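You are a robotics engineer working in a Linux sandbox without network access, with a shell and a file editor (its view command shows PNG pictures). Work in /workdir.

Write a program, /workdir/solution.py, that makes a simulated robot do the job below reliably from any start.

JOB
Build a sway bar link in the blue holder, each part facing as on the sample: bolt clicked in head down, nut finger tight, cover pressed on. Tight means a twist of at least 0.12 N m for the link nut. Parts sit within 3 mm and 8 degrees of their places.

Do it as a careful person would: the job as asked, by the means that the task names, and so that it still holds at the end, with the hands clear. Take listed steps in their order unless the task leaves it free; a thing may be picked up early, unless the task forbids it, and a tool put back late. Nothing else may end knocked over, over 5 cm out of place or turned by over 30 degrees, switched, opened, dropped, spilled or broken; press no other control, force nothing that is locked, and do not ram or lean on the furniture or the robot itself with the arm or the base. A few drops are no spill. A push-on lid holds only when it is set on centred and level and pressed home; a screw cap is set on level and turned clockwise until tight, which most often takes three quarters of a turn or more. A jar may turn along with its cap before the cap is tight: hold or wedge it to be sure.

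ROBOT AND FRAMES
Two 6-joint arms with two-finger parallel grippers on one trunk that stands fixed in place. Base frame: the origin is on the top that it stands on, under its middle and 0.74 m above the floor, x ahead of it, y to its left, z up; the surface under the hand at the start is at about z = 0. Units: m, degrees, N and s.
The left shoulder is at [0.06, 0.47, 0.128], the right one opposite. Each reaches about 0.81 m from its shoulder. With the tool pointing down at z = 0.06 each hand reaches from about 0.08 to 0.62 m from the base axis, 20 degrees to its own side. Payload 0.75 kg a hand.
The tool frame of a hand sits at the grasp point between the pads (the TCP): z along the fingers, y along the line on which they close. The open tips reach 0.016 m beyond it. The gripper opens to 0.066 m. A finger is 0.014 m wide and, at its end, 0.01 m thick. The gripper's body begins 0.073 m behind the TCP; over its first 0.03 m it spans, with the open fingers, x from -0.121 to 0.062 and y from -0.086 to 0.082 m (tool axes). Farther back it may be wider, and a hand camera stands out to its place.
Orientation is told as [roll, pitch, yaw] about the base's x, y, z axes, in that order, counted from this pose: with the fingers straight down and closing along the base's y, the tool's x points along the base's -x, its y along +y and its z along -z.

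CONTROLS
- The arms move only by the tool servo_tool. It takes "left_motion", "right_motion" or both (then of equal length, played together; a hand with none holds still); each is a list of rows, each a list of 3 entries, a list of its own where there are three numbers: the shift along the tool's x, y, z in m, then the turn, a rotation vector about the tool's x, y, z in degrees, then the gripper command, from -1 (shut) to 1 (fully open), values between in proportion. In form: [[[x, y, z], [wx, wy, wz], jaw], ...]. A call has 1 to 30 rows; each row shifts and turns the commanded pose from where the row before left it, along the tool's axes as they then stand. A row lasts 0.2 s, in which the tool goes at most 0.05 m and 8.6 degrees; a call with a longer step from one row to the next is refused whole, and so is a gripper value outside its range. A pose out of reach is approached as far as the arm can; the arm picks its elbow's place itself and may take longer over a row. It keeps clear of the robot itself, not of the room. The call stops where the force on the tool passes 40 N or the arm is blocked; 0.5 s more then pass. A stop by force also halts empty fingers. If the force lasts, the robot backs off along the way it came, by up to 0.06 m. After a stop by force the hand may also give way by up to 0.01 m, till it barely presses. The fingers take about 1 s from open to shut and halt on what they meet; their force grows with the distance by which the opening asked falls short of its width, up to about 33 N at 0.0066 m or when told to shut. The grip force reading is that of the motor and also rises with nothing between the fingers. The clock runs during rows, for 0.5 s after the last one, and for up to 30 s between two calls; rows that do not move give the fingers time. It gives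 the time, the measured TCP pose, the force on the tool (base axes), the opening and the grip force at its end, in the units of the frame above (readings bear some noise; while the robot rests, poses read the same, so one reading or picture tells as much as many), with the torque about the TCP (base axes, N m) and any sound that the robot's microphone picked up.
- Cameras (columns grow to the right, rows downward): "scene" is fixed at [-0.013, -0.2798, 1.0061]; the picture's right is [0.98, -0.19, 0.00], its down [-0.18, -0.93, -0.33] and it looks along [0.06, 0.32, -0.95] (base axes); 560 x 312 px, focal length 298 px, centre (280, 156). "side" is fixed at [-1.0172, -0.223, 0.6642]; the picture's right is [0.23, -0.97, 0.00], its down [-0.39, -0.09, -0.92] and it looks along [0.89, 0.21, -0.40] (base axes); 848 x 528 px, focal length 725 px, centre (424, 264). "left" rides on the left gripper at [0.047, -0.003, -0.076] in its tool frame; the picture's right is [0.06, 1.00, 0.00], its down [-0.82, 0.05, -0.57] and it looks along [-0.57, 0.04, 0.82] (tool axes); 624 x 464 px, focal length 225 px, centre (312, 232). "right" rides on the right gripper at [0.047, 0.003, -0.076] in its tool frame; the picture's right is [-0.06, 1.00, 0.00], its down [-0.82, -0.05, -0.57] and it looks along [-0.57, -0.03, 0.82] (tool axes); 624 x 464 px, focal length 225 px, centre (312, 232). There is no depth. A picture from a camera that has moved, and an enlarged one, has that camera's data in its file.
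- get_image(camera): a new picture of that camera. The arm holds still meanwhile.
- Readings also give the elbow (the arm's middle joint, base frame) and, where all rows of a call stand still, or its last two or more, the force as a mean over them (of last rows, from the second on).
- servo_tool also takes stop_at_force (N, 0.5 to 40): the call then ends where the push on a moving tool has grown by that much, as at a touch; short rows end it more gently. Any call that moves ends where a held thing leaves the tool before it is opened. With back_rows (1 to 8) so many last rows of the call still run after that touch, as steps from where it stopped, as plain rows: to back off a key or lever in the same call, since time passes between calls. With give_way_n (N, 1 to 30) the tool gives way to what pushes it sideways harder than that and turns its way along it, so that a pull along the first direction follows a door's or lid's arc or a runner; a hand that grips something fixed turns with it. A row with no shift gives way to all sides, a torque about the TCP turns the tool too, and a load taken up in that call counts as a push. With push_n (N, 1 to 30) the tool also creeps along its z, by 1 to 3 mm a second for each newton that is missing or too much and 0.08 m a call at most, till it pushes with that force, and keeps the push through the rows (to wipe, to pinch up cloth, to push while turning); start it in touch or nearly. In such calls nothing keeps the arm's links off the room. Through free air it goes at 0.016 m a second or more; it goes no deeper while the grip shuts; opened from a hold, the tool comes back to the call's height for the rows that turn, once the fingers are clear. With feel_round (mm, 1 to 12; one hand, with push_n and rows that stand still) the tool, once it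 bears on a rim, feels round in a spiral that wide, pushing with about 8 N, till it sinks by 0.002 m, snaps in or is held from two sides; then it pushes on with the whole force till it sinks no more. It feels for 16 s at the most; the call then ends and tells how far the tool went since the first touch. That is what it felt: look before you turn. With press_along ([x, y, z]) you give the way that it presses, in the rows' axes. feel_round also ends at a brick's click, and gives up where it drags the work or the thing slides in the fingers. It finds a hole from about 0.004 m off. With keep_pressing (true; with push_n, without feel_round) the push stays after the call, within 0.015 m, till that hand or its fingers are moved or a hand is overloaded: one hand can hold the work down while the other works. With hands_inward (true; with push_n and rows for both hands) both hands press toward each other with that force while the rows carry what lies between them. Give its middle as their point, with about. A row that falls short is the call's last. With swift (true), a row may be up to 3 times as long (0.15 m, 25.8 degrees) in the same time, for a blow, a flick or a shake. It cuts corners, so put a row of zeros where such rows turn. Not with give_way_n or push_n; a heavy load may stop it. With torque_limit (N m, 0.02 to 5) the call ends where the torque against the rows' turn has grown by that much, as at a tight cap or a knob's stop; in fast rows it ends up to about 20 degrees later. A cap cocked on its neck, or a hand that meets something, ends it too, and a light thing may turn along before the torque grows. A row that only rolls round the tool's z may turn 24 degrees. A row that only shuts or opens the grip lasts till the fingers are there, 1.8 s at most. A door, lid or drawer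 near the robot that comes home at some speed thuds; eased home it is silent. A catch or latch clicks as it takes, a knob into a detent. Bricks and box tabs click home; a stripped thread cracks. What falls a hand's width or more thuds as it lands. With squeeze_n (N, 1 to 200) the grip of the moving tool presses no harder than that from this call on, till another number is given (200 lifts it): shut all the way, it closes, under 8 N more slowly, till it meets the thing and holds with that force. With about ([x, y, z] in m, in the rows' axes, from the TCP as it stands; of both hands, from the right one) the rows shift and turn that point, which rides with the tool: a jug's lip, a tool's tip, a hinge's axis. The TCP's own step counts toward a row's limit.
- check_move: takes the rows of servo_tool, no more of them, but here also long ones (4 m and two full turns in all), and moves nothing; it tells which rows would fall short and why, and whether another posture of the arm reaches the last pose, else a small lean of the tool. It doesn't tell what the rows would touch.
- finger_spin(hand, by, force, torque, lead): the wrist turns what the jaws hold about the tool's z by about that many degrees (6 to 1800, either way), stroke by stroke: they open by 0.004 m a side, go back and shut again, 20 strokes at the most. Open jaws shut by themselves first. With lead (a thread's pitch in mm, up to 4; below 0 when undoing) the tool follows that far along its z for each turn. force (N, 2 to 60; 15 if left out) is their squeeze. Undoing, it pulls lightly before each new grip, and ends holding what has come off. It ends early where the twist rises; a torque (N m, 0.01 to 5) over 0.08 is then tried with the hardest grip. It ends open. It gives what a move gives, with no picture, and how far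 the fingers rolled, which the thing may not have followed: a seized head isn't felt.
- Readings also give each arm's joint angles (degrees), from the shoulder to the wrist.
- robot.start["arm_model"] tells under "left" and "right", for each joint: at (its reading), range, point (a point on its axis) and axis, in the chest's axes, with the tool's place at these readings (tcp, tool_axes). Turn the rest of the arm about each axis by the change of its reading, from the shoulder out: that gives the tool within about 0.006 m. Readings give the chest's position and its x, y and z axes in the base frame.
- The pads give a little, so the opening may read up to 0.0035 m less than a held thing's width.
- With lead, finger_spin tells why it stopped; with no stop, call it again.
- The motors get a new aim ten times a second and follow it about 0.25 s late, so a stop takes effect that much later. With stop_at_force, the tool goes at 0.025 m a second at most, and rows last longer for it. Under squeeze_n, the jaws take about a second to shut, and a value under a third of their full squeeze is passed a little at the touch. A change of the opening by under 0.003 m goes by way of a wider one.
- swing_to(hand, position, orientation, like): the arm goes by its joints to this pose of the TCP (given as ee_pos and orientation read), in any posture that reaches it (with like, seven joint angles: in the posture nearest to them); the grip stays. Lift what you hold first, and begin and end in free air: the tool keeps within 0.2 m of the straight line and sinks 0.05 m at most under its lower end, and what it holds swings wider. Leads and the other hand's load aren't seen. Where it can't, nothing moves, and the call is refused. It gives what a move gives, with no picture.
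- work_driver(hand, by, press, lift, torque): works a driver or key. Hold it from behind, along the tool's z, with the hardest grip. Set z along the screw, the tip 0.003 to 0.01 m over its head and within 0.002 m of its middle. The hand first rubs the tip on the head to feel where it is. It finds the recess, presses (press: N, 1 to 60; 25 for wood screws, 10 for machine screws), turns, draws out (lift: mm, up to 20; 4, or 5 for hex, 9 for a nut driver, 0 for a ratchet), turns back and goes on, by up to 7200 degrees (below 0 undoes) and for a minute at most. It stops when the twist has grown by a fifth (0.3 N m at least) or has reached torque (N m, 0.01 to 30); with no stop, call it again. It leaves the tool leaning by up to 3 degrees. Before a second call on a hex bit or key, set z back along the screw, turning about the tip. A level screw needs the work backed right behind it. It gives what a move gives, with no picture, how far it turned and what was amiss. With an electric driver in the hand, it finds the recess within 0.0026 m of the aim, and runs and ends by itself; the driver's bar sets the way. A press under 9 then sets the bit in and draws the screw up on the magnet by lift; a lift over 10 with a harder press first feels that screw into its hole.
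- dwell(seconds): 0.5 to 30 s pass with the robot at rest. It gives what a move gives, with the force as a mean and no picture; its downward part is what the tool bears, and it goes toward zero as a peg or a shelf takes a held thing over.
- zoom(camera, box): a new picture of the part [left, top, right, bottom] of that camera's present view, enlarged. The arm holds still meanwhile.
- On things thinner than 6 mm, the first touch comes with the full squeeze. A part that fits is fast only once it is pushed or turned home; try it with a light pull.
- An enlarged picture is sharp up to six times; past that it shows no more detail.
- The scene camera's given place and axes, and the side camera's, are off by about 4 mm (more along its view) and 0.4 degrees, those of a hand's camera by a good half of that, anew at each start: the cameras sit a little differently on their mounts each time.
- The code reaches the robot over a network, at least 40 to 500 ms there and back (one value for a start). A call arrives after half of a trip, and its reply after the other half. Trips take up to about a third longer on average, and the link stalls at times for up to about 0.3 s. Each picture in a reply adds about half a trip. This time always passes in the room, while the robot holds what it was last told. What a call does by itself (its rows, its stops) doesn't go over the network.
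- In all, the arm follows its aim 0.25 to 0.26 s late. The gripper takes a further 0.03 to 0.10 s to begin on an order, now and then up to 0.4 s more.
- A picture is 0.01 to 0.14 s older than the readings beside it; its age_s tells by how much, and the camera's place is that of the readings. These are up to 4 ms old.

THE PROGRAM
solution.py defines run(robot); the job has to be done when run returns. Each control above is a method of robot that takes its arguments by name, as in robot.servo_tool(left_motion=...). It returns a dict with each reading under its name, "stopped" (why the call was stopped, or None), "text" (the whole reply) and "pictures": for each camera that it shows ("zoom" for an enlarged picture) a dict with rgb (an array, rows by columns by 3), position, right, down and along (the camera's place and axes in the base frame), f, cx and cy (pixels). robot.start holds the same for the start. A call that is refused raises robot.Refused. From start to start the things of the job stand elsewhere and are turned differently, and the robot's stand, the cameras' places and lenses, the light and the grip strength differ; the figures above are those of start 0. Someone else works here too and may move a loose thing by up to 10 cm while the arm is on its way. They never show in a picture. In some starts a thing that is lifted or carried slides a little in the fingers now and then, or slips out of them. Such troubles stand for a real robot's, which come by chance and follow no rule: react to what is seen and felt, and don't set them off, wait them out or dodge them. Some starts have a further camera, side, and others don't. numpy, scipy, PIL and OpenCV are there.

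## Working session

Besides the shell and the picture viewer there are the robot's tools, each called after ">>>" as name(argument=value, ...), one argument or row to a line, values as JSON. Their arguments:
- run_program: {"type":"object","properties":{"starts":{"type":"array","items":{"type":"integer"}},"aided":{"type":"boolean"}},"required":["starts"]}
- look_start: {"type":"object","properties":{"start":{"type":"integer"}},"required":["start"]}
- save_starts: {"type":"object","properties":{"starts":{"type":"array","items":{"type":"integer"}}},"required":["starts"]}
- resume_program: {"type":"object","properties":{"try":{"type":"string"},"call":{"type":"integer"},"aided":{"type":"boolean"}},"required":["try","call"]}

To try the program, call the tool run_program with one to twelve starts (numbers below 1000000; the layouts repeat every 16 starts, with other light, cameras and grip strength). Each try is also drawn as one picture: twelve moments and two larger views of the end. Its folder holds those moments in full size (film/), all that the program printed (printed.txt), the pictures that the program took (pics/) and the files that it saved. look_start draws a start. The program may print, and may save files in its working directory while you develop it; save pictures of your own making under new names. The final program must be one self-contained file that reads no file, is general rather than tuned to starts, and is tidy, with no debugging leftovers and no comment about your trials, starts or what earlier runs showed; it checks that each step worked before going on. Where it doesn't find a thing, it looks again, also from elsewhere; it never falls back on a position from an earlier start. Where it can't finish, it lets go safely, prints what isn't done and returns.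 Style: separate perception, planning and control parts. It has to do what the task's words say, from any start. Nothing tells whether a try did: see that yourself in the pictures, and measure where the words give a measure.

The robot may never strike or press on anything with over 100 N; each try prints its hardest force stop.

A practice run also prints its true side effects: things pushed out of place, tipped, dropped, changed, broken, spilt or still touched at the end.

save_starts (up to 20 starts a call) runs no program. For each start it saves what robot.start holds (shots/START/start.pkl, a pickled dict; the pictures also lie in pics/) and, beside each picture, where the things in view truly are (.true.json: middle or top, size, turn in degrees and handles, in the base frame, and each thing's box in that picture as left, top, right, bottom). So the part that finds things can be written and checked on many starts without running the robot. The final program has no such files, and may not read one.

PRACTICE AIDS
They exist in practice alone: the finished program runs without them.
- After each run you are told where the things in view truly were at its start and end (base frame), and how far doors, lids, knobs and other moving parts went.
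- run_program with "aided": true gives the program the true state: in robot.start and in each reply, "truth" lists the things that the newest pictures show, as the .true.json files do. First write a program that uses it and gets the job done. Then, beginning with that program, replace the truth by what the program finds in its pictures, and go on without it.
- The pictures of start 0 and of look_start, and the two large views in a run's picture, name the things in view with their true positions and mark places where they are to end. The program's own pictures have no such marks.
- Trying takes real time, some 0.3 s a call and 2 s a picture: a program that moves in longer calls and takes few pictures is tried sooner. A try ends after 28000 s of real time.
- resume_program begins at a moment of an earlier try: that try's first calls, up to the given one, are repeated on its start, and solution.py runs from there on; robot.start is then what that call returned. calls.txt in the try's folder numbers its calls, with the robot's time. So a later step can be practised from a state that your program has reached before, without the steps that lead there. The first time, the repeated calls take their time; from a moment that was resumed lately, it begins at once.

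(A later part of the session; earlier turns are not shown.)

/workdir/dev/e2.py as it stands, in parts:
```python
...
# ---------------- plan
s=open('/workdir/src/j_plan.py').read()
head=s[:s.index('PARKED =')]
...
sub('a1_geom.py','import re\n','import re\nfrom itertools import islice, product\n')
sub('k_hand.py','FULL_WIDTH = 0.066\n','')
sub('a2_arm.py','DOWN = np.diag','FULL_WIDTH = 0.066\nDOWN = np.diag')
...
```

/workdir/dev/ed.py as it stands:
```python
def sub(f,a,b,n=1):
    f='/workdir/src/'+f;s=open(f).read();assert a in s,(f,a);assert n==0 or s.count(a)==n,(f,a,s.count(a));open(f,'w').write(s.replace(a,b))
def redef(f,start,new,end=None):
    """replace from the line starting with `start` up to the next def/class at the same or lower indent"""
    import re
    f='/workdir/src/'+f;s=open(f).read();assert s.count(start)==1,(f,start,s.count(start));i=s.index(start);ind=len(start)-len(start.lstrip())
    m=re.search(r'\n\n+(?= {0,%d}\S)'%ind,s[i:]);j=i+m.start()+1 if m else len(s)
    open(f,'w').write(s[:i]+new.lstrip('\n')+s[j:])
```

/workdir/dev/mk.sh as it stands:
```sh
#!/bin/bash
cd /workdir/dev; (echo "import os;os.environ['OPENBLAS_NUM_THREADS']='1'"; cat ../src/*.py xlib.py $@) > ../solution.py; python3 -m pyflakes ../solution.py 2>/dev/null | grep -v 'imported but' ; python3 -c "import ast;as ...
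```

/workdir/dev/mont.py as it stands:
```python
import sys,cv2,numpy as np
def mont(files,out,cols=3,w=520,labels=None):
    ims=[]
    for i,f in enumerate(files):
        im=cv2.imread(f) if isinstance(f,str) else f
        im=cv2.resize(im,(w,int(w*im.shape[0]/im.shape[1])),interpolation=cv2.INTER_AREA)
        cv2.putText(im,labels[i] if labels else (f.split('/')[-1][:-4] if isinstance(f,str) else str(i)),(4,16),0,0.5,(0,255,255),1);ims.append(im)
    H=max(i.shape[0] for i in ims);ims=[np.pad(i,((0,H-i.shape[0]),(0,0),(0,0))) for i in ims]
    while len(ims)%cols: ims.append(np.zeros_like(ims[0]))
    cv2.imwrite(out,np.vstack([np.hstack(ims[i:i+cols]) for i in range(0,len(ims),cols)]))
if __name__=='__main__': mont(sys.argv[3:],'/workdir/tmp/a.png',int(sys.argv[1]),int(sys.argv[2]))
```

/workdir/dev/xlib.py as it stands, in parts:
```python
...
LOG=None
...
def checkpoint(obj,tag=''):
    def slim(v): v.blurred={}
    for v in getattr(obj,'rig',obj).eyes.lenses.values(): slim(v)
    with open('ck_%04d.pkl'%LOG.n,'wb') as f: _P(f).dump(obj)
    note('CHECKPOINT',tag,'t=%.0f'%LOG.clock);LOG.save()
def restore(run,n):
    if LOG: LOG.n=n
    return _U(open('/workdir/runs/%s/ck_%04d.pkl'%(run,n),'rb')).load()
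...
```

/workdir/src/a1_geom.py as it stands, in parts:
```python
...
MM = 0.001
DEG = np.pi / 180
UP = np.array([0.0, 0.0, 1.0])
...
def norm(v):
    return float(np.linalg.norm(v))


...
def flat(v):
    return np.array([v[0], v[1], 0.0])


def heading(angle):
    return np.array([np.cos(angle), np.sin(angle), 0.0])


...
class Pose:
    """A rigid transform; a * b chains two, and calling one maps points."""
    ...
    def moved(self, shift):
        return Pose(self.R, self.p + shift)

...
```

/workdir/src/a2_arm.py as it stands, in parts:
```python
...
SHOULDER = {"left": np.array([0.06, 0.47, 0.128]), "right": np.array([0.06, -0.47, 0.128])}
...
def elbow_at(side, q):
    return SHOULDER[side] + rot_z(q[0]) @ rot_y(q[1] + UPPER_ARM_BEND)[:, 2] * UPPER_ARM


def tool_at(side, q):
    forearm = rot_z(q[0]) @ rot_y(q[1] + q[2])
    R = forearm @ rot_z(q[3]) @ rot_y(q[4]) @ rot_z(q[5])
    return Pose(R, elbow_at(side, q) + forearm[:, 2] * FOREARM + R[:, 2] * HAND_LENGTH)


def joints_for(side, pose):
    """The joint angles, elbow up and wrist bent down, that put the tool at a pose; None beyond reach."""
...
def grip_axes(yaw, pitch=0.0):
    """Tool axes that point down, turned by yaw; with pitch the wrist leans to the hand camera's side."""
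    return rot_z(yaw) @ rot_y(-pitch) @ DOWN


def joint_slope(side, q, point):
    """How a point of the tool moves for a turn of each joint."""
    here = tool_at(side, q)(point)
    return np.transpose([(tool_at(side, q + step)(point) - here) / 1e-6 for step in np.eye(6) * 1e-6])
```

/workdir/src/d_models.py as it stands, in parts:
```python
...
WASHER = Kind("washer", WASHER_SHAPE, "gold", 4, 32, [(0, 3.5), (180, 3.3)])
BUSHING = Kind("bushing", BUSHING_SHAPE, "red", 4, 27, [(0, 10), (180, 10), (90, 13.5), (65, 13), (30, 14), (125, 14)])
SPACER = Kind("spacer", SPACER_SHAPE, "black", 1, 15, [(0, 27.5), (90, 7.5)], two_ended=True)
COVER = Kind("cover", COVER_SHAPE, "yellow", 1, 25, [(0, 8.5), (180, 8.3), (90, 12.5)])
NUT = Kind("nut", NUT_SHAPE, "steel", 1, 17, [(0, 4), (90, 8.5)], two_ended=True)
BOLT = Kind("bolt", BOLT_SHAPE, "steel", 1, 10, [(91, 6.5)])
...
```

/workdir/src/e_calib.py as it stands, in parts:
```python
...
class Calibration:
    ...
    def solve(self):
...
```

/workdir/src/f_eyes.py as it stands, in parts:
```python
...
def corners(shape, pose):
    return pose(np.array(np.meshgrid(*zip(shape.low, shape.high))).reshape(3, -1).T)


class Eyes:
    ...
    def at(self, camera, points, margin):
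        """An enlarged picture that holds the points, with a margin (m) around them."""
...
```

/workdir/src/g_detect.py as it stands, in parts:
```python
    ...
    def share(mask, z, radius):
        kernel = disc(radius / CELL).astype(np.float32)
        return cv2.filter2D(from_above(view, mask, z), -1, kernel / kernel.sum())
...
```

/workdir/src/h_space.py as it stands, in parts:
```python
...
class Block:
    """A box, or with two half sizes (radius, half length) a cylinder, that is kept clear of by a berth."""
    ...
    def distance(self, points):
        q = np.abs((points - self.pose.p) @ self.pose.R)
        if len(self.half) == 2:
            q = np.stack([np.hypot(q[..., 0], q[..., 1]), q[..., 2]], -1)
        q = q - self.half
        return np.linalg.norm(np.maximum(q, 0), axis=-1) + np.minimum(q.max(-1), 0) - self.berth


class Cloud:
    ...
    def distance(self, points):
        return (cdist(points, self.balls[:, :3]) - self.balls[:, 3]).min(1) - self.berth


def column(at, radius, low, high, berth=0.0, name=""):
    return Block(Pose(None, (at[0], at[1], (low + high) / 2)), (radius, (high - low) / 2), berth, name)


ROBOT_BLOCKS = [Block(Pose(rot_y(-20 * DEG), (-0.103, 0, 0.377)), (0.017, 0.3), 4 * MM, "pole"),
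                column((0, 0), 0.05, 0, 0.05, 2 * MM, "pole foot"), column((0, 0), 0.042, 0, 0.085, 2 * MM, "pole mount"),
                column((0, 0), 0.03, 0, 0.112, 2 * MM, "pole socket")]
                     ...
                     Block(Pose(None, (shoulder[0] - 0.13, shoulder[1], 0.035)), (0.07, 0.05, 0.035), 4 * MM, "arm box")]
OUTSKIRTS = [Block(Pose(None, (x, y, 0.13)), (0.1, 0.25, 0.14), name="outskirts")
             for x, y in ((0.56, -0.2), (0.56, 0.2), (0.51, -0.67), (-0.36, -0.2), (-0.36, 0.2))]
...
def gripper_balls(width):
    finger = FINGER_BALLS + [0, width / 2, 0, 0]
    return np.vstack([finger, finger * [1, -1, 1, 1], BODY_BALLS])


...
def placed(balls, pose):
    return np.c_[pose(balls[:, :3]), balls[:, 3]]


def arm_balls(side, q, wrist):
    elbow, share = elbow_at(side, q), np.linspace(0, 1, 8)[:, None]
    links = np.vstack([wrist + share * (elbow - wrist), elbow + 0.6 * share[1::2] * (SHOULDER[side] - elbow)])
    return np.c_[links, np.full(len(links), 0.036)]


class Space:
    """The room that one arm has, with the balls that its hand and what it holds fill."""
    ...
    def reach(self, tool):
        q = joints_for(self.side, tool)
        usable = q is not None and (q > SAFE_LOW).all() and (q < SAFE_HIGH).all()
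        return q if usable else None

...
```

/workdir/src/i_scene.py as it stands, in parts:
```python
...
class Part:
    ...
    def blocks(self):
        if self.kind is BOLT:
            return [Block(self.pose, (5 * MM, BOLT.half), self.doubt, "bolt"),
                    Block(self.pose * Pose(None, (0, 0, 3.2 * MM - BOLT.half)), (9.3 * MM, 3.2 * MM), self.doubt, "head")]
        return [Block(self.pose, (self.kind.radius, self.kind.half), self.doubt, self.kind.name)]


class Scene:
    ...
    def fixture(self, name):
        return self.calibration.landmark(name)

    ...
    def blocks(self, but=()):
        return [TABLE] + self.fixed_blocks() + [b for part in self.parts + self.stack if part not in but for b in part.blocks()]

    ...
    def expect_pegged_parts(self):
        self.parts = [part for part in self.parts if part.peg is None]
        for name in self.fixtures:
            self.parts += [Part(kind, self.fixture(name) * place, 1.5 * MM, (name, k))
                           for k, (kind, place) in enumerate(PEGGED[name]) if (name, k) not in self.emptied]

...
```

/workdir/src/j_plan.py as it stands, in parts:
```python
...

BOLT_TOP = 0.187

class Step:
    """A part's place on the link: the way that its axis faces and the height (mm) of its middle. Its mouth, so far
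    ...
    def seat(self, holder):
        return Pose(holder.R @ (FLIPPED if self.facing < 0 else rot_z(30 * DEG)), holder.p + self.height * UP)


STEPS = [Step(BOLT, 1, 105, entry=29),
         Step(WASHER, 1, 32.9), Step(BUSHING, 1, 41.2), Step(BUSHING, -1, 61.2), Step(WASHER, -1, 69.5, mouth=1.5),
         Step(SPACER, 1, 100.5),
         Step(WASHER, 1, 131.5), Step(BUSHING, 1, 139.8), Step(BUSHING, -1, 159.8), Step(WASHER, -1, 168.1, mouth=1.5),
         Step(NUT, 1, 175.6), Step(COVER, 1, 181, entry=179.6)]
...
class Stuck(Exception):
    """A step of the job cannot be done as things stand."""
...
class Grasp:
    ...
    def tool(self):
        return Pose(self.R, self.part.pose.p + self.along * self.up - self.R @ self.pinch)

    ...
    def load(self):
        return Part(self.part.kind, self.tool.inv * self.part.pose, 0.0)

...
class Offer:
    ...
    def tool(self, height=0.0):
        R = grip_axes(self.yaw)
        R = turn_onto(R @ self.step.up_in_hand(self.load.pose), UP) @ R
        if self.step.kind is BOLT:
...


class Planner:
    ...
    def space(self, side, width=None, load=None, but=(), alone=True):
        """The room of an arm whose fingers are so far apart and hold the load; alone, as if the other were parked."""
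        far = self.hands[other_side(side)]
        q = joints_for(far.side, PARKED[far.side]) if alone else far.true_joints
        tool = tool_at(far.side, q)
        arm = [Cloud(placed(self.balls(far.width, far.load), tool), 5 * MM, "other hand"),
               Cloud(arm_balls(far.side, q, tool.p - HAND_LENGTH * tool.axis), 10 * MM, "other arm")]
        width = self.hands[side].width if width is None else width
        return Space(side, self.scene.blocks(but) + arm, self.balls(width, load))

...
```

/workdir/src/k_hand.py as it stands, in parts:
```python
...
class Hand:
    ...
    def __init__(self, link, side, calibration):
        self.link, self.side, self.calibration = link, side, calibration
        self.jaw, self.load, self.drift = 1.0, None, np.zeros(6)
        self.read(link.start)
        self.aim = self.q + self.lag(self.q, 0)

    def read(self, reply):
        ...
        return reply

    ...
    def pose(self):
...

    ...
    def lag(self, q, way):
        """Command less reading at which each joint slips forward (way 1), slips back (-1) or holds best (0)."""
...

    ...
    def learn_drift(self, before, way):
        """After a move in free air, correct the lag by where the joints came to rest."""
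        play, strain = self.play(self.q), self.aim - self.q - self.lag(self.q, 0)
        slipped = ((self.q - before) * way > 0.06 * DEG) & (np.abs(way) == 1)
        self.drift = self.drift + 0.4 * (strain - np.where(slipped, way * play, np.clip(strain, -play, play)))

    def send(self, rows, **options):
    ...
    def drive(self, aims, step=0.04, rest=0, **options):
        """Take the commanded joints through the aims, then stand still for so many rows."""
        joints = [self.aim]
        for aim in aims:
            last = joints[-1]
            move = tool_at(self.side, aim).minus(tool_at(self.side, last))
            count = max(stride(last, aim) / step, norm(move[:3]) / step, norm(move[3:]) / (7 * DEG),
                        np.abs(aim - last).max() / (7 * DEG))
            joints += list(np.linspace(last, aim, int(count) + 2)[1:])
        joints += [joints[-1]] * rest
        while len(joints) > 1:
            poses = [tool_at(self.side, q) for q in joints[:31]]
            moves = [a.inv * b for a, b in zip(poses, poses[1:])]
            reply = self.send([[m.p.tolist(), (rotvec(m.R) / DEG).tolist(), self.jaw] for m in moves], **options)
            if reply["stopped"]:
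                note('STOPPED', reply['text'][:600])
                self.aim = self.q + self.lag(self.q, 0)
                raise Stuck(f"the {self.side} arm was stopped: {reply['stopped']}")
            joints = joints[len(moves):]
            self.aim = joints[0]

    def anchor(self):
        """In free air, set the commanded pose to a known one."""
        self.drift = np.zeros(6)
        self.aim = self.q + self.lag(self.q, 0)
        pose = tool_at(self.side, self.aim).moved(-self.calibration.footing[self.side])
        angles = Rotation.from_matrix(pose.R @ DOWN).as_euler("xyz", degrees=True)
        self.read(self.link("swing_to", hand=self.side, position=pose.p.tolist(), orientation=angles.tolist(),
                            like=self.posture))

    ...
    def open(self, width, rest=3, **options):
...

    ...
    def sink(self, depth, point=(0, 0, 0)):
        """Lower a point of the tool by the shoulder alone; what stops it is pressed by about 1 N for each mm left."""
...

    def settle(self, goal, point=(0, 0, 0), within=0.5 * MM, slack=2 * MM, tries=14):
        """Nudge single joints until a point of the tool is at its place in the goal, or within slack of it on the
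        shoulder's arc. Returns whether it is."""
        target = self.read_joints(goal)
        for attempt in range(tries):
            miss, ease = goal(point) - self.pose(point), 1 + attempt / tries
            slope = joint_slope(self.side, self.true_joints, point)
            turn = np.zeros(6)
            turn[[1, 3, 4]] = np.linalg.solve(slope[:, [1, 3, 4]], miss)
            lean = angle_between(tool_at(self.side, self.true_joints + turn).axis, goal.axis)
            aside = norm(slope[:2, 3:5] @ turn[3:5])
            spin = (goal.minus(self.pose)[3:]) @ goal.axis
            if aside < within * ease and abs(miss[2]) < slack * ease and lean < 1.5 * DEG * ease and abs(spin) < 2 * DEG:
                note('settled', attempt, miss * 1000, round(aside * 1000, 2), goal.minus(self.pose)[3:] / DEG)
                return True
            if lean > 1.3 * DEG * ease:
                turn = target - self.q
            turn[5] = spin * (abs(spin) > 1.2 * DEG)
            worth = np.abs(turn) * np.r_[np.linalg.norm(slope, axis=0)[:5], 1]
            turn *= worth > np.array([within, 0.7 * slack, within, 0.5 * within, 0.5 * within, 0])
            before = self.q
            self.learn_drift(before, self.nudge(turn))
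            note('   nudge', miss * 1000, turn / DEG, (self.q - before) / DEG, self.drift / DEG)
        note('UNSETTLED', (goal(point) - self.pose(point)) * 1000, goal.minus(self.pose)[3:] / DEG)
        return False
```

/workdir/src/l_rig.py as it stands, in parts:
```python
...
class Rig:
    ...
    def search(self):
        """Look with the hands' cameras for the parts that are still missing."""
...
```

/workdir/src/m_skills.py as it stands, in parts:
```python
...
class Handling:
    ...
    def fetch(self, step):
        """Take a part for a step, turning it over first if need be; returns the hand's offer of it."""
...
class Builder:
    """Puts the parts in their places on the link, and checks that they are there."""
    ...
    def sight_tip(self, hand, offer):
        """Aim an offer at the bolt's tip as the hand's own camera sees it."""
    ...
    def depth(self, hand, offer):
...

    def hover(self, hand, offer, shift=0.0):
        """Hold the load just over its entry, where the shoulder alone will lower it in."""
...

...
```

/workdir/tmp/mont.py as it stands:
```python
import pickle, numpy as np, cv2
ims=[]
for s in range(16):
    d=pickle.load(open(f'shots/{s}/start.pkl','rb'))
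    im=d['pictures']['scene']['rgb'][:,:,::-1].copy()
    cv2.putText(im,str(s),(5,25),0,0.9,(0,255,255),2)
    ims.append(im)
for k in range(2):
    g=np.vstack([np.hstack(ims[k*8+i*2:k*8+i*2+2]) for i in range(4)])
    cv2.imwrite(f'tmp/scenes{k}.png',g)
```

```bash
cd /workdir/dev; cat > g43.py <<'E'
exec(open('vl.py').read())
out=pickle.load(open('../runs/027_start33/chk.pkl','rb'));side='left';az=-80*DEG
for k in [(0.015,0,0),(0.015,90,0),(0.015,160,-30),(0.07,0,45),(0.07,90,0)]: print(k,out[k][:260])
rs=np.arange(0.27,0.10,-0.006)
for (z,yr,pitch),t in out.items():
    m=re.search(r'row (\d+)\D[^\n]*',t)
    if m:
        r=rs[int(m.group(1))-1];tool=Pose(grip_axes(az+yr*DEG,pitch*DEG),flat(SHOULDER[side])+r*heading(az)+z*UP);q=joints_for(side,tool)
        sp=Space(side,ROBOT_BLOCKS,gripper_balls(0.066));b=placed(gripper_balls(0.066),tool)
        g=[blk.distance(b[:,:3])-b[:,3] for blk in ROBOT_BLOCKS if blk.name=='turret'][0]
        e=elbow_at(side,q);sh=np.linspace(0,1,30)[:,None]*(e-SHOULDER[side])+SHOULDER[side];ua=(cdist(b[:,:3],sh).min(1)-b[:,3])
        print(z,yr,pitch,'r %.0f'%(r*1000),(q/DEG).round(),'turret gap %.0f'%(g.min()*1000),(gripper_balls(0.066)[g.argmin()]*1000).round(),'upper %.0f'%(ua.min()*1000),'safe' if sp.reach(tool) is not None else 'UNSAFE')
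E
OPENBLAS_NUM_THREADS=1 python3 g43.py | cut -c1-300
```

```text
(0.015, 0, 0) left hand would fall short: row 21, 22, 23, 24, 25, 26, 27, 28, 29 (row 21: the arm would meet the robot's body; short by 0.008 m and 0.0 degrees; no clear posture reaches the last pose from here)
(0.015, 90, 0) left hand would fall short: row 16, 17, 18, 19, 20, 21, 22, 23, 24, 25, 26, 27, 28, 29 (row 16: the arm would meet the robot's body; short by 0.005 m and 0.0 degrees; no clear posture reaches the last pose from here)
(0.015, 160, -30) left hand would fall short: row 4, 5, 6, 7, 8, 9, 10, 11, 12, 13, 14, 15, 16, 17, 18, 19, 20, 21, 22, 23, 24, 25, 26, 27, 28, 29 (row 4: the arm would meet the robot's body; short by 0.009 m and 0.0 degrees; no clear posture reaches the last pose from here)
(0.07, 0, 45) left hand would fall short: row 12, 13, 14, 15, 16, 17, 18, 19, 20, 21, 22, 23, 24, 25, 26, 27, 28, 29 (row 12: the arm would meet the robot's body; short by 0.006 m and 0.0 degrees; no clear posture reaches the last pose from here)
(0.07, 90, 0) left hand would fall short: row 21, 22, 23, 24, 25, 26, 27, 28, 29 (row 21: the arm would meet the robot's body; short by 0.005 m and 0.0 degrees; no clear posture reaches the last pose from here)
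0.015 0 -30 r 102 [-80.  -6. 151.   0.  65.   0.] turret gap 20 [ 51.   0. -82.  13.] upper 87 safe
0.015 0 -15 r 114 [-80. -18. 156.   0.  57.  -0.] turret gap 7 [ 51.   0. -82.  13.] upper 75 safe
0.015 0 0 r 150 [-80. -23. 158.   0.  45.  -0.] turret gap 20 [ 51.   0. -82.  13.] upper 91 safe
0.015 0 10 r 174 [-80. -25. 160.   0.  35.   0.] turret gap 31 [ 51.   0. -82.  13.] upper 104 safe
0.015 0 20 r 186 [-80. -28. 165.   0.  23.  -0.] turret gap 31 [ 51.   0. -82.  13.] upper 104 safe
0.015 0 30 r 198 [-80. -29. 169.  -0.   9.   0.] turret gap 12 [   0.    0. -200.   30.] upper 82 UNSAFE
0.015 0 45 r 210 [-80. -22. 177. 180.  20. 180.] turret gap -27 [   0.    0. -200.   30.] upper 43 UNSAFE
0.015 45 -30 r 138 [-61.  -3. 147. -14.  64. -17.] turret gap 38 [ 8. 36. 11.  2.] upper 121 safe
0.015 45 -15 r 150 [-69. -13. 151. -10.  54. -27.] turret gap 39 [ 16.  51. -55.  13.] upper 112 safe
0.015 45 0 r 156 [-80. -21. 157.   0.  44. -45.] turret gap 27 [  8.  70. -86.  17.] upper 96 safe
0.015 45 10 r 174 [-89. -22. 158.  13.  39. -64.] turret gap 30 [  8.  70. -86.  17.] upper 100 safe
0.015 45 20 r 186 [-99. -21. 160.  32.  36. -89.] turret gap 30 [  8.  70. -86.  17.] upper 101 safe
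0.015 45 30 r 204 [-108.  -15.  160.   52.   38. -115.] turret gap 37 [  8.  70. -86.  17.] upper 110 safe
0.015 45 45 r 228 [-118.   -3.  160.   74.   47. -147.] turret gap 49 [  8.  70. -86.  17.] upper 127 safe
0.015 90 -30 r 180 [-51.  -5. 150. -32.  56. -38.] turret gap 33 [  8.  70. -86.  17.] upper 104 safe
0.015 90 -15 r 174 [-63. -14. 153. -20.  47. -59.] turret gap 22 [  8.  70. -86.  17.] upper 92 safe
0.015 90 0 r 180 [-80. -16. 153.   0.  43. -90.] turret gap 27 [ -8.  70. -86.  17.] upper 97 safe
0.015 90 10 r 186 [ -91.  -14.  151.   14.   45. -111.] turret gap 33 [ -8.  70. -86.  17.] upper 102 safe
0.015 90 20 r 186 [-100.  -10.  150.   25.   50. -128.] turret gap 35 [ -8.  70. -86.  17.] upper 105 safe
0.015 90 30 r 186 [-108.   -4.  149.   32.   56. -141.] turret gap 38 [ -8.  70. -86.  17.] upper 109 safe
0.015 90 45 r 180 [-118.    5.  147.   38.   65. -156.] turret gap 40 [ -8.  70. -86.  17.] upper 115 safe
0.015 135 -30 r 204 [-52. -15. 160. -52.  38. -65.] turret gap 37 [ -8.  70. -86.  17.] upper 110 safe
0.015 135 -15 r 186 [ -66.  -20.  158.  -22.   36. -104.] turret gap 36 [ -8.  70. -86.  17.] upper 106 safe
0.015 135 0 r 168 [ -80.  -19.  155.    0.   44. -135.] turret gap 29 [ -96.    0. -102.   26.] upper 95 safe
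0.015 135 10 r 156 [ -88.  -15.  153.    8.   51. -148.] turret gap 23 [ -96.    0. -102.   26.] upper 89 safe
0.015 135 20 r 150 [ -94.   -9.  149.   12.   58. -157.] turret gap 26 [ -96.    0. -102.   26.] upper 91 safe
0.015 135 30 r 144 [ -98.   -2.  146.   14.   64. -163.] turret gap 31 [ -96.    0. -102.   26.] upper 93 safe
0.015 135 45 r 138 [-103.    9.  141.   16.   74. -168.] turret gap 39 [-2. 34. 16.  1.] upper 99 UNSAFE
0.015 160 -30 r 252 [-68. -13. 158. -61.  18. -92.] turret gap 42 [ -96.    0. -102.   26.] upper 125 safe
0.015 160 -15 r 234 [ -75.  -13.  152.  -14.   28. -143.] turret gap 37 [ -96.    0. -102.   26.] upper 109 safe
0.015 160 0 r 156 [ -80.  -21.  157.    0.   44. -160.] turret gap -18 [ -96.    0. -102.   26.] upper 48 safe
0.015 160 10 r 138 [ -84.  -17.  155.    3.   52. -166.] turret gap -21 [ -96.    0. -102.   26.] upper 45 safe
0.015 160 20 r 126 [ -87.  -11.  152.    5.   59. -170.] turret gap -16 [ -96.    0. -102.   26.] upper 51 UNSAFE
0.015 160 30 r 120 [ -89.   -4.  148.    6.   66. -173.] turret gap -2 [ -96.    0. -102.   26.] upper 61 UNSAFE
0.015 160 45 r 114 [ -91.    8.  142.    7.   75. -175.] turret gap 26 [ -96.    0. -102.   26.] upper 77 UNSAFE
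0.07 0 -30 r 114 [-80. -15. 144.   0.  81.   0.] turret gap 32 [ 51.   0. -82.  13.] upper 100 safe
0.07 0 -15 r 114 [-80. -28. 150.   0.  73.  -0.] turret gap 7 [ 51.   0. -82.  13.] upper 79 safe
0.07 0 0 r 108 [-80. -45. 157.   0.  68.   0.] turret gap -22 [ 51.   0. -82.  13.] upper 49 safe
0.07 0 10 r 120 [-80. -52. 160.   0.  62.   0.] turret gap -23 [ 51.   0. -82.  13.] upper 44 safe
0.07 0 20 r 120 [-80. -64. 165.   0.  59.  -0.] turret gap -35 [ 51.   0. -82.  13.] upper 31 safe
0.07 0 30 r 150 [-80. -63. 167.  -0.  46.  -0.] turret gap -14 [ 51.   0. -82.  13.] upper 53 safe
0.07 0 45 r 204 [-80. -51. 171.   0.  15.   0.] turret gap 3 [   0.    0. -160.   30.] upper 72 UNSAFE
0.07 45 -30 r 138 [-61. -13. 143. -13.  78. -20.] turret gap 38 [ 8. 36. 11.  2.] upper 107 safe
0.07 45 -15 r 132 [-68. -27. 149.  -9.  71. -29.] turret gap 22 [ 16.  51. -55.  13.] upper 88 safe
0.07 45 0 r 132 [-80. -38. 154.   0.  64. -45.] turret gap 5 [  8.  70. -86.  17.] upper 75 safe
0.07 45 10 r 138 [-92. -42. 157.  10.  61. -62.] turret gap -3 [  8.  70. -86.  17.] upper 67 safe
0.07 45 20 r 144 [-107.  -44.  159.   22.   60.  -82.] turret gap -11 [  8.  70. -86.  17.] upper 58 safe
0.07 45 30 r 156 [-120.  -40.  161.   35.   61. -102.] turret gap -10 [  8.  70. -86.  17.] upper 57 safe
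0.07 45 45 r 180 [-131.  -28.  162.   52.   64. -128.] turret gap 1 [  8.  70. -86.  17.] upper 67 safe
0.07 90 -30 r 156 [-47. -21. 149. -26.  71. -44.] turret gap 10 [  8.  70. -86.  17.] upper 78 safe
0.07 90 -15 r 150 [-61. -30. 151. -16.  65. -64.] turret gap -2 [  8.  70. -86.  17.] upper 69 safe
0.07 90 0 r 150 [-80. -33. 151.   0.  62. -90.] turret gap -3 [ -8.  70. -86.  17.] upper 68 safe
0.07 90 10 r 156 [ -93.  -30.  150.   11.   63. -108.] turret gap 3 [ -8.  70. -86.  17.] upper 74 safe
0.07 90 20 r 156 [-104.  -26.  150.   20.   66. -123.] turret gap 6 [ -8.  70. -86.  17.] upper 75 safe
0.07 90 30 r 156 [-113.  -21.  149.   26.   71. -136.] turret gap 10 [ -8.  70. -86.  17.] upper 78 safe
0.07 90 45 r 162 [-121.   -9.  147.   33.   78. -149.] turret gap 24 [ -8.  70. -86.  17.] upper 90 safe
0.07 135 -30 r 162 [-42. -39. 160. -35.  60. -79.] turret gap -5 [ -8.  70. -86.  17.] upper 62 safe
0.07 135 -15 r 156 [ -63.  -39.  156.  -16.   57. -110.] turret gap 7 [ -8.  70. -86.  17.] upper 76 safe
0.07 135 0 r 138 [ -80.  -36.  153.    0.   63. -135.] turret gap 8 [ -96.    0. -102.   26.] upper 81 safe
0.07 135 10 r 138 [ -89.  -29.  150.    6.   68. -146.] turret gap 16 [ -96.    0. -102.   26.] upper 85 safe
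0.07 135 20 r 138 [ -95.  -21.  146.   10.   73. -154.] turret gap 29 [ -96.    0. -102.   26.] upper 89 safe
0.07 135 30 r 138 [ -99.  -13.  143.   13.   78. -160.] turret gap 39 [-15.  48. -41.  11.] upper 94 safe
0.07 135 45 r 144 [-102.   -1.  137.   16.   86. -165.] turret gap 44 [-2. 34. 16.  1.] upper 105 safe
0.07 160 -30 r 198 [ -62.  -40.  161.  -29.   39. -122.] turret gap -7 [ -96.    0. -102.   26.] upper 61 safe
0.07 160 -15 r 156 [ -71.  -44.  158.   -9.   53. -146.] turret gap -32 [ -96.    0. -102.   26.] upper 36 safe
0.07 160 0 r 126 [ -80.  -40.  155.    0.   65. -160.] turret gap -18 [ -96.    0. -102.   26.] upper 36 safe
0.07 160 10 r 126 [ -84.  -30.  150.    3.   70. -166.] turret gap -3 [ -96.    0. -102.   26.] upper 49 safe
0.07 160 20 r 126 [ -87.  -22.  146.    5.   75. -169.] turret gap 11 [ -96.    0. -102.   26.] upper 61 UNSAFE
0.07 160 30 r 126 [ -89.  -13.  142.    6.   80. -171.] turret gap 28 [ -96.    0. -102.   26.] upper 73 UNSAFE
0.07 160 45 r 132 [ -90.    0.  136.    7.   88. -173.] turret gap 45 [-2. 34. 16.  1.] upper 91 UNSAFE
0.15 45 30 r 102 [-146.  -58.  151.   28.   98. -110.] turret gap -10 [ 11.  43. -19.   7.] upper 50 safe
0.15 45 45 r 126 [-155.  -49.  154.   38.   99. -123.] turret gap -6 [ 14.  48. -41.  11.] upper 42 safe
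0.15 90 45 r 102 [-134.  -30.  145.   25.  103. -147.] turret gap -11 [ 13.  45. -29.   9.] upper 60 safe
0.15 135 -30 r 102 [-14. -58. 151. -28.  98. -70.] turret gap -10 [-10.  43. -19.   7.] upper 50 safe
0.15 160 -30 r 102 [ -3. -70. 153. -30. 100. -88.] turret gap -0 [-12.  45. -29.   9.] upper 54 safe
```

```bash
cd /workdir/dev; cat > g43.py <<'E'
exec(open('vl.py').read())
out=pickle.load(open('../runs/027_start33/chk.pkl','rb'));side='left';az=-80*DEG
rs=np.arange(0.27,0.10,-0.006);B=[];K=[]
for (z,yr,pitch),t in out.items():
    m=re.search(r'row (\d+)\D[^\n]*',t)
    if m:
        r=rs[int(m.group(1))-1]+0.003;tool=Pose(grip_axes(az+yr*DEG,pitch*DEG),flat(SHOULDER[side])+r*heading(az)+z*UP)
        if Space(side,[],None).reach(tool) is not None: B.append(placed(gripper_balls(0.066),tool));K.append((z,yr,pitch))
B=np.array(B);res=[]
tur=column(SHOULDER[side],0.062,0,0.16,4*MM);gt=np.array([(tur.distance(b[:,:3])-b[:,3]).min() for b in B])
for H in np.arange(0,0.14,0.01):
  for core in (0,0.02,0.04,0.06,0.08):
    g=np.array([(column(SHOULDER[side],core+1e-4,-0.1,H).distance(b[:,:3])-b[:,3]).min() for b in B])
    R=np.sort(g)[-1];gg=np.minimum(g-R,gt);res.append((-gg.mean(),H,core,R,gg))
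res.sort(key=lambda x:x[0])
for r in res[:6]: print(np.round(r[:4],4))
print([(k,round(g*1000)) for k,g in zip(K,res[0][4]) if k[0]<0.1])
E
OPENBLAS_NUM_THREADS=1 python3 g43.py
```

```text
[0.02 0.06 0.   0.12]
[0.02 0.07 0.02 0.1 ]
[0.02 0.07 0.   0.12]
[0.02 0.05 0.   0.13]
[0.02 0.08 0.02 0.1 ]
[0.02 0.09 0.04 0.08]
[((0.015, 0, -30), -22), ((0.015, 0, -15), -30), ((0.015, 0, 0), -22), ((0.015, 0, 10), -15), ((0.015, 0, 20), -17), ((0.015, 45, -30), -11), ((0.015, 45, -15), -9), ((0.015, 45, 0), -16), ((0.015, 45, 10), -12), ((0.015, 45, 20), -14), ((0.015, 45, 30), -9), ((0.015, 45, 45), 0), ((0.015, 90, -30), -12), ((0.015, 90, -15), -20), ((0.015, 90, 0), -14), ((0.015, 90, 10), -9), ((0.015, 90, 20), -8), ((0.015, 90, 30), -6), ((0.015, 90, 45), -7), ((0.015, 135, -30), -9), ((0.015, 135, -15), -8), ((0.015, 135, 0), -8), ((0.015, 135, 10), -8), ((0.015, 135, 20), -6), ((0.015, 135, 30), -5), ((0.015, 160, -30), -7), ((0.015, 160, -15), -9), ((0.015, 160, 0), -49), ((0.015, 160, 10), -41), ((0.07, 0, -30), -11), ((0.07, 0, -15), -8), ((0.07, 0, 0), -21), ((0.07, 0, 10), -30), ((0.07, 0, 20), -47), ((0.07, 0, 30), -43), ((0.07, 45, -30), -11), ((0.07, 45, -15), -17), ((0.07, 45, 0), -23), ((0.07, 45, 10), -24), ((0.07, 45, 20), -27), ((0.07, 45, 30), -25), ((0.07, 45, 45), -27), ((0.07, 90, -30), -8), ((0.07, 90, -15), -13), ((0.07, 90, 0), -13), ((0.07, 90, 10), -7), ((0.07, 90, 20), -7), ((0.07, 90, 30), -8), ((0.07, 90, 45), -3), ((0.07, 135, -30), -20), ((0.07, 135, -15), -12), ((0.07, 135, 0), -18), ((0.07, 135, 10), -12), ((0.07, 135, 20), -9), ((0.07, 135, 30), -9), ((0.07, 135, 45), -4), ((0.07, 160, -30), -43), ((0.07, 160, -15), -40), ((0.07, 160, 0), -21), ((0.07, 160, 10), -7)]
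```

```bash
cd /workdir/dev; python3 - <<'E'
from ed import *
sub('h_space.py','''OUTSKIRTS =''','''GUARDS = [Block(Pose(None, flat(shoulder) + 0.06 * UP), (0, 0), 0.11, "guard") for shoulder in SHOULDER.values()]
OUTSKIRTS =''')
sub('h_space.py','elbow + 0.6 * share[1::2]','elbow + 0.45 * share[1::2]')
sub('j_plan.py','self.scene.blocks(but) + arm,','self.scene.blocks(but) + arm + GUARDS,')
sub('j_plan.py','BOLT_TOP = 0.187','BOLT_TOP = 0.186')
s=open('../src/j_plan.py').read();i=s.index('STEPS = [');j=s.index('\n\n',i)
open('../src/j_plan.py','w').write(s[:i]+'''STEPS = [Step(BOLT, 1, 104, entry=29),
         Step(WASHER, 1, 32.6), Step(BUSHING, 1, 41.2), Step(BUSHING, -1, 61.4), Step(WASHER, -1, 70, mouth=1.5),
         Step(SPACER, 1, 101),
         Step(WASHER, 1, 132), Step(BUSHING, 1, 140.7), Step(BUSHING, -1, 161), Step(WASHER, -1, 169.7, mouth=1.5),
         Step(NUT, 1, 177.3), Step(COVER, 1, 181.7, entry=181.3)]'''+s[j:])
sub('k_hand.py','''            if reply["stopped"]:
                note('STOPPED', reply['text'][:600])
                self.aim = self.q + self.lag(self.q, 0)
                raise Stuck(f"the {self.side} arm was stopped: {reply['stopped']}")
''','''            if reply["stopped"] or "out of reach" in reply["text"]:
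                note('STOPPED', reply['text'][:400])
                self.aim, self.adrift = self.q + self.lag(self.q, 0), True
                raise Stuck(f"the {self.side} arm was stopped: {reply['stopped'] or 'out of reach'}")
''')
sub('k_hand.py','''        self.jaw, self.load, self.drift = 1.0, None, np.zeros(6)
''','''        self.jaw, self.load, self.drift, self.adrift = 1.0, None, np.zeros(6), False
''')
sub('k_hand.py','''        self.drift = np.zeros(6)
        self.aim''','''        self.drift, self.adrift = np.zeros(6), False
        self.aim''')
sub('k_hand.py','''        self.drift = self.drift + 0.4 * (strain - np.where(slipped, way * play, np.clip(strain, -play, play)))
''','''        surplus = strain - np.where(slipped, way * play, np.clip(strain, -play, play))
        self.drift = np.clip(self.drift + 0.4 * surplus, -1.5 * DEG, 1.5 * DEG)
''')
sub('k_hand.py','''            slope = joint_slope(self.side, self.true_joints, point)
            turn = np.zeros(6)
''','''            if norm(miss) > 20 * MM:
                raise Stuck(f"the {self.side} hand does not get where it should")
            slope = joint_slope(self.side, self.true_joints, point)
            turn = np.zeros(6)
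''')
E
cat >> xlib.py <<'E'
def tr(name,near=None):
    return [(t['centre'],t.get('tilt'),t.get('foot_top_z'),t['yaw']) for t in LOG.truth or [] if name in t['name'] and (near is None or norm(flat(np.array(t['centre'])-near))<0.03)]
def refoot(rig,foot):
    c=rig.calibration;c.footing={'left':np.zeros(3),'right':np.r_[foot,0]*MM}
    c.told_mount['right'].p[:2]=(0.047,0.0029)
    for s in c.sightings:
        if s.source=='right': s.q=joints_for('right',s.told*c.told_mount['right'].inv)
    c.solve();c.solve();h=rig.hands['right']
    h.q=joints_for('right',tool_at('right',h.q).moved(c.footing['right']));h.aim=joints_for('right',tool_at('right',h.aim).moved(c.footing['right']))
    for p,st in zip(rig.scene.stack,STEPS): p.pose=st.seat(rig.scene.fixture('holder'))
    rig.scene.expect_pegged_parts()
def quiet():
    global note
    old=note
    def note(*a):
        if a[0] not in ('   nudge',): old(*a)
def brief(r): return ' | '.join(l for l in r['text'].splitlines() if not re.match(r'(left|right)_|chest|clock|(left|right) joints',l))[:700]
E
cat > z4.py <<'E'
def main(robot):
    quiet();rig=restore('023_start29',338);refoot(rig,(1.56,0.24));B=Builder(rig);sc=rig.scene;H=sc.fixture('holder').p
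    hand,offer=B.handling.fetch(STEPS[10]);side=hand.side
    note('OFFER',side,offer.cost,joints_for(side,offer.tool())/DEG)
    B.sight_tip(hand,offer)
    pos=lambda: (hand.pose(offer.mouth)-offer.place)*1000
    def pic():
        v=rig.eyes.at(hand.side,corners(WASHER.shape,Pose(None,offer.place)),2*MM);note('   pic',pos(),tr('link nut'),tr('link bolt'))
    B.hover(hand,offer);pic()
    hand.sink(5*MM-B.depth(hand,offer),offer.mouth);note('sunk',pos(),hand.force);pic()
    checkpoint(rig,'nut on tip')
    for k in range(4):
        r=hand.read(rig.link('finger_spin',hand=side,by=900,lead=1.5,torque=0.2))
        note(r['clock'],brief(r),hand.q/DEG,hand.width,hand.force);pic()
        if 'twist' in r['text'] and k>1: break
E
./mk.sh z4.py
```

```text
(no output)
```

>>> resume_program(
  try="023_start29",
  call=338,
  aided=true,
)

```text
start 29: the program ran to its end; ended at 740 s after 13 calls; force stops 0; side effects: link nut is still touched; picture: runs/028_start29/film.png
truly, at the start (base frame, m): dished washer middle [0.233, 0.13, 0.023], turned -92.0 degrees; red bushing middle [0.256, 0.005, 0.01], turned -126.0 degrees; red bushing middle [0.072, -0.188, 0.029], turned -95.0 degrees; dished washer middle [0.196, -0.263, 0.018], turned -95.0 degrees; black spacer middle [0.14, -0.095, 0.036], turned 139.0 degrees; dished washer middle [0.137, -0.193, 0.023], turned -95.0 degrees; red bushing middle [0.092, -0.344, 0.01], turned -20.0 degrees; red bushing middle [0.298, 0.128, 0.029], turned -92.0 degrees; dished washer middle [0.17, 0.197, 0.018], turned -92.0 degrees; long link bolt middle [0.3, 0.193, 0.091], turned -92.0 degrees; link nut middle [0.067, -0.253, 0.023], turned -95.0 degrees; yellow nut cover middle [0.203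, 0.028, 0.009], turned 169.0 degrees; sample link middle [0.34, -0.14, 0.094], turned -90.0 degrees; sample sign middle [0.34, -0.265, 0.023], turned -90.0 degrees; washer fluid jug middle [0.54, -0.52, 0.135], turned -82.0 degrees; bolt board middle [0.234, 0.165, 0.017], turned -92.0 degrees
truly, at the end (base frame, m): dished washer middle [0.199, -0.122, 0.004], turned -123.0 degrees; red bushing middle [0.217, -0.048, 0.011], turned -171.0 degrees; red bushing middle [0.222, 0.019, 0.01], turned -91.0 degrees; dished washer middle [0.122, -0.081, 0.015], turned 131.0 degrees; black spacer middle [0.171, -0.055, 0.013], turned 56.0 degrees; dished washer middle [0.244, -0.052, 0.004], turned -75.0 degrees; red bushing middle [0.328, -0.108, 0.028], turned -16.0 degrees; red bushing middle [0.315, -0.039, 0.01], turned -174.0 degrees; dished washer middle [0.131, -0.123, 0.004], turned -136.0 degrees; long link bolt middle [0.172, 0.004, 0.02], turned 132.0 degrees; link nut middle [0.123, -0.04, 0.193], turned -130.0 degrees; yellow nut cover middle [0.233, -0.019, 0.009], turned -107.0 degrees; nut board middle [0.134, -0.23, 0.013], turned -95.0 degrees; sample link middle [0.34, -0.14, 0.094], turned -90.0 degrees; bolt board middle [0.234, 0.165, 0.017], turned -92.0 degrees; sample sign middle [0.34, -0.265, 0.023], turned -90.0 degrees
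Traceback (most recent call last):
  File "solution.py", line 2280, in run
    try: main(L)
         ~~~~^^^
  File "solution.py", line 2304, in main
    B.sight_tip(hand,offer)
    ~~~~~~~~~~~^^^^^^^^^^^^
  File "solution.py", line 2156, in sight_tip
    raise Stuck("the bolt's tip is not seen")
<run_path>.Stuck: the bolt's tip is not seen
```

```bash
cd /workdir/runs; R=$(ls -d 028*); cat $R/notes.txt | cut -c1-700; cd ../dev; python3 mont.py 4 400 $(ls ../runs/$R/im_*.png | tail -n 12)
```

```text
[338] TAKE nut ('nut board', 3) right cost 1.4 clearance 7 bite 2.5 axis [ 0.  0. -1.]
[340] refit nut 0.61 [-0.46 -0.28  0.07 -0.28 -0.04 -0.77] [  67.1  -252.21   23.07]
[342] refit nut 0.61 [ 0.    0.18  0.26  0.02 -0.07 -0.04] [  67.1  -252.03   23.33]
[342] settled 0 [ 0.2   0.16 -0.87] 0.57 [-0.45  0.04 -0.63]
[345] settled 2 [ 0.62 -0.26  0.39] 0.77 [-0.28 -0.47  0.37]
[346] gripped 15.8 [ 0.02  0.   -0.28]
[348] load 0.6 [-0.04 -0.08  0.13  0.47 -0.02  0.53] [ 0.1  -0.08 14.04] [ -0.72   0.87 -57.28]
[348] OFFER right 1.0572660355125298 [81.37 12.35 78.53  0.85 88.38  1.36]
[350] load 0.67 [ 0.    0.02  0.07 -0.1  -0.04 -0.02] [ 0.1  -0.07 14.12] [ -0.68   0.77 -57.29]
[351] tip 0.06 166 [  4.75  -0.1  186.08] ray [ 0.1   0.4  -0.91]
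[351] Traceback (most recent call last):
  File "solution.py", line 2280, in run
    try: main(L)
         ~~~~^^^
  File "solution.py", line 2304, in main
    B.sight_tip(hand,offer)
    ~~~~~~~~~~~^^^^^^^^^^^^
  File "solution.py", line 2156, in sight_tip
    raise Stuck("the bolt's tip is not seen")
<run_path>.Stuck: the bolt's tip is not seen
```

View /workdir/tmp/a.png

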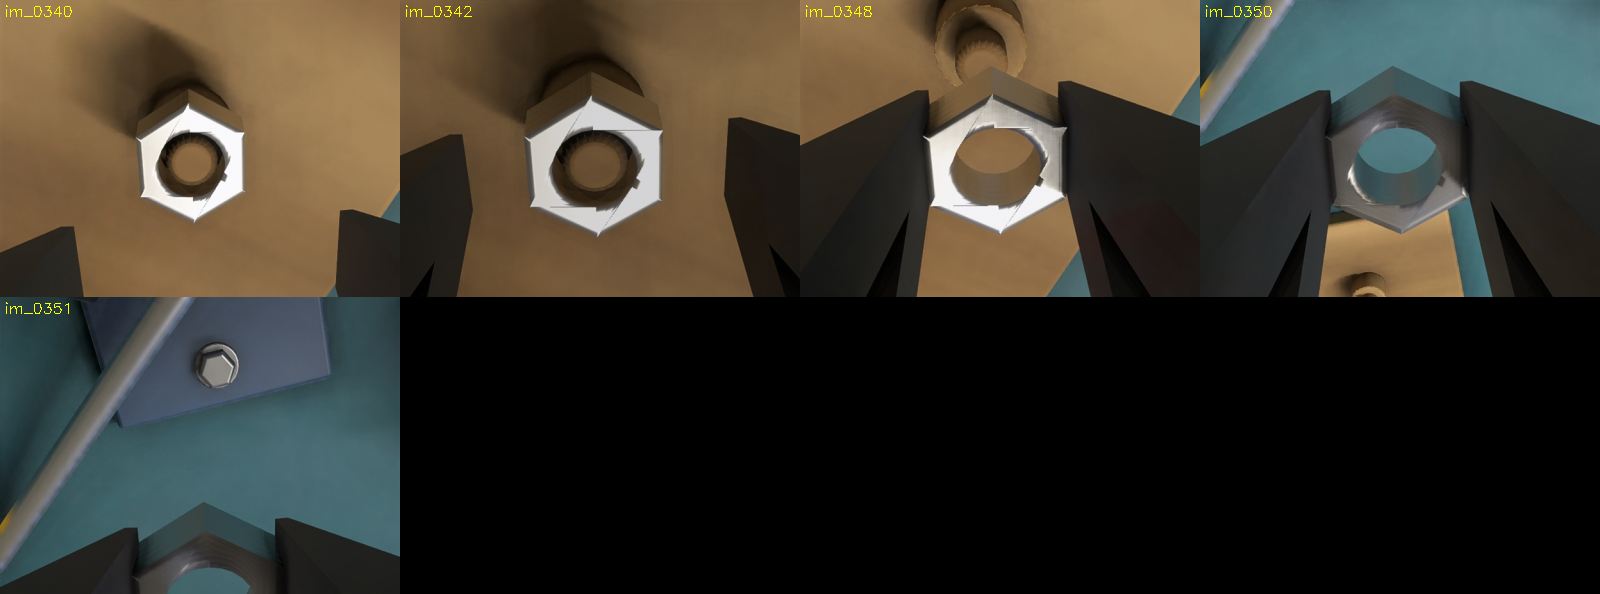

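```bash
cd /workdir/runs; python3 - <<'E'
import re,glob,collections,numpy as np
S=collections.defaultdict(list)
for f in glob.glob('02[23]_*/notes.txt'):
    kind=None;cnt=0
    for l in open(f):
        m=re.search(r'TAKE (\w+) (None|\()',l)
        if m: kind=m.group(1)+('' if m.group(2)=='None' else '_peg');cnt=0
        nums=[float(x) for x in re.findall(r'-?\d+\.\d*',l)]
        if '] load' in l: S['load',kind].append(nums[0])
        if '] refit' in l: cnt+=1;S['refit',kind].append(nums[0]);S['z%d'%cnt,kind].append(nums[-1])
        if 'SEATED' in l: S['seated',kind].append(nums[0])
for k in sorted(S): print(k,np.sort(S[k]).round(2).tolist() if len(S[k])<14 else np.percentile(S[k],[0,10,50,90,100]).round(2))
E
python3 - <<'E'
import json,glob
for t in json.load(open(glob.glob('/workdir/shots/1/pics/*scene*.true.json')[0]))['things']: print(t['name'],t['centre'],t['size'],t.get('foot_top_z'))
E
```

```text
('load', 'bolt_peg') [0.34 0.44 0.57 0.62 0.69]
('load', 'bushing') [0.61, 0.64, 0.65, 0.66, 0.69, 0.74, 0.75, 0.76]
('load', 'bushing_peg') [0.66, 0.7, 0.72, 0.72, 0.78, 0.83, 0.83, 0.86]
('load', 'spacer') [0.55, 0.59, 0.62, 0.63]
('load', 'washer_peg') [0.46 0.61 0.7  0.84 0.88]
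('refit', 'bolt_peg') [0.56 0.58 0.66 0.69 0.72]
('refit', 'bushing') [0.59 0.61 0.67 0.72 0.74]
('refit', 'bushing_peg') [0.6, 0.61, 0.61, 0.64, 0.71, 0.74, 0.77, 0.79]
('refit', 'spacer') [0.5, 0.57, 0.64, 0.65]
('refit', 'washer_peg') [0.52 0.61 0.73 0.84 0.85]
('seated', 'bushing') [0.64, 0.64, 0.68, 0.7]
('seated', 'bushing_peg') [0.71, 0.74, 0.76, 0.81]
('seated', 'spacer') [0.73, 0.73]
('seated', 'washer_peg') [0.12, 0.71, 0.72, 0.72, 0.74, 0.76, 0.78, 0.78, 0.83, 0.84]
('z1', 'bolt_peg') [90.31, 90.33, 90.69, 90.88, 91.52, 91.65, 92.39, 92.58]
('z1', 'bushing') [11.33, 11.55, 11.78, 12.27, 12.52, 13.49, 21.15, 21.24, 21.38]
('z1', 'bushing_peg') [30.01, 30.35, 31.24, 31.27]
('z1', 'spacer') [27.61, 36.12]
('z1', 'washer_peg') [18.94 19.35 24.52 24.94 25.18]
('z2', 'bolt_peg') [90.2, 90.72, 90.94, 90.95, 91.48, 91.85, 92.65, 92.83]
('z2', 'bushing') [11.23, 11.53, 11.82, 12.02, 12.23, 13.2, 21.13, 21.18, 21.33]
('z2', 'bushing_peg') [30.27, 30.45, 31.08, 31.33]
('z2', 'spacer') [28.01, 35.95]
('z2', 'washer_peg') [18.64 19.18 24.41 24.81 25.06]
dished washer [0.177, -0.175, 0.023] [0.032, 0.032, 0.007] [0.019, 0.026]
red bushing [-0.013, -0.219, 0.01] [0.027, 0.027, 0.02] [0.0, 0.021]
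red bushing [0.151, 0.164, 0.029] [0.027, 0.027, 0.02] [0.019, 0.04]
dished washer [0.018, 0.223, 0.018] [0.032, 0.032, 0.007] [0.014, 0.021]
black spacer [0.151, -0.088, 0.028] [0.015, 0.015, 0.055] [0.0, 0.055]
dished washer [0.086, 0.161, 0.023] [0.032, 0.032, 0.007] [0.019, 0.026]
red bushing [0.008, 0.307, 0.01] [0.027, 0.027, 0.02] [0.0, 0.021]
red bushing [0.112, -0.183, 0.029] [0.027, 0.027, 0.02] [0.019, 0.04]
dished washer [0.249, -0.231, 0.018] [0.032, 0.032, 0.007] [0.014, 0.021]
long link bolt [0.121, -0.248, 0.091] [0.016, 0.018, 0.164] [0.009, 0.173]
link nut [0.148, 0.229, 0.023] [0.017, 0.02, 0.008] [0.019, 0.027]
yellow nut cover [0.222, 0.051, 0.009] [0.025, 0.025, 0.017] [0.0, 0.017]
bolt board [0.181, -0.21, 0.017] [0.14, 0.21, 0.034] [0.0, 0.034]
nut board [0.084, 0.196, 0.013] [0.14, 0.21, 0.026] [0.0, 0.026]
```

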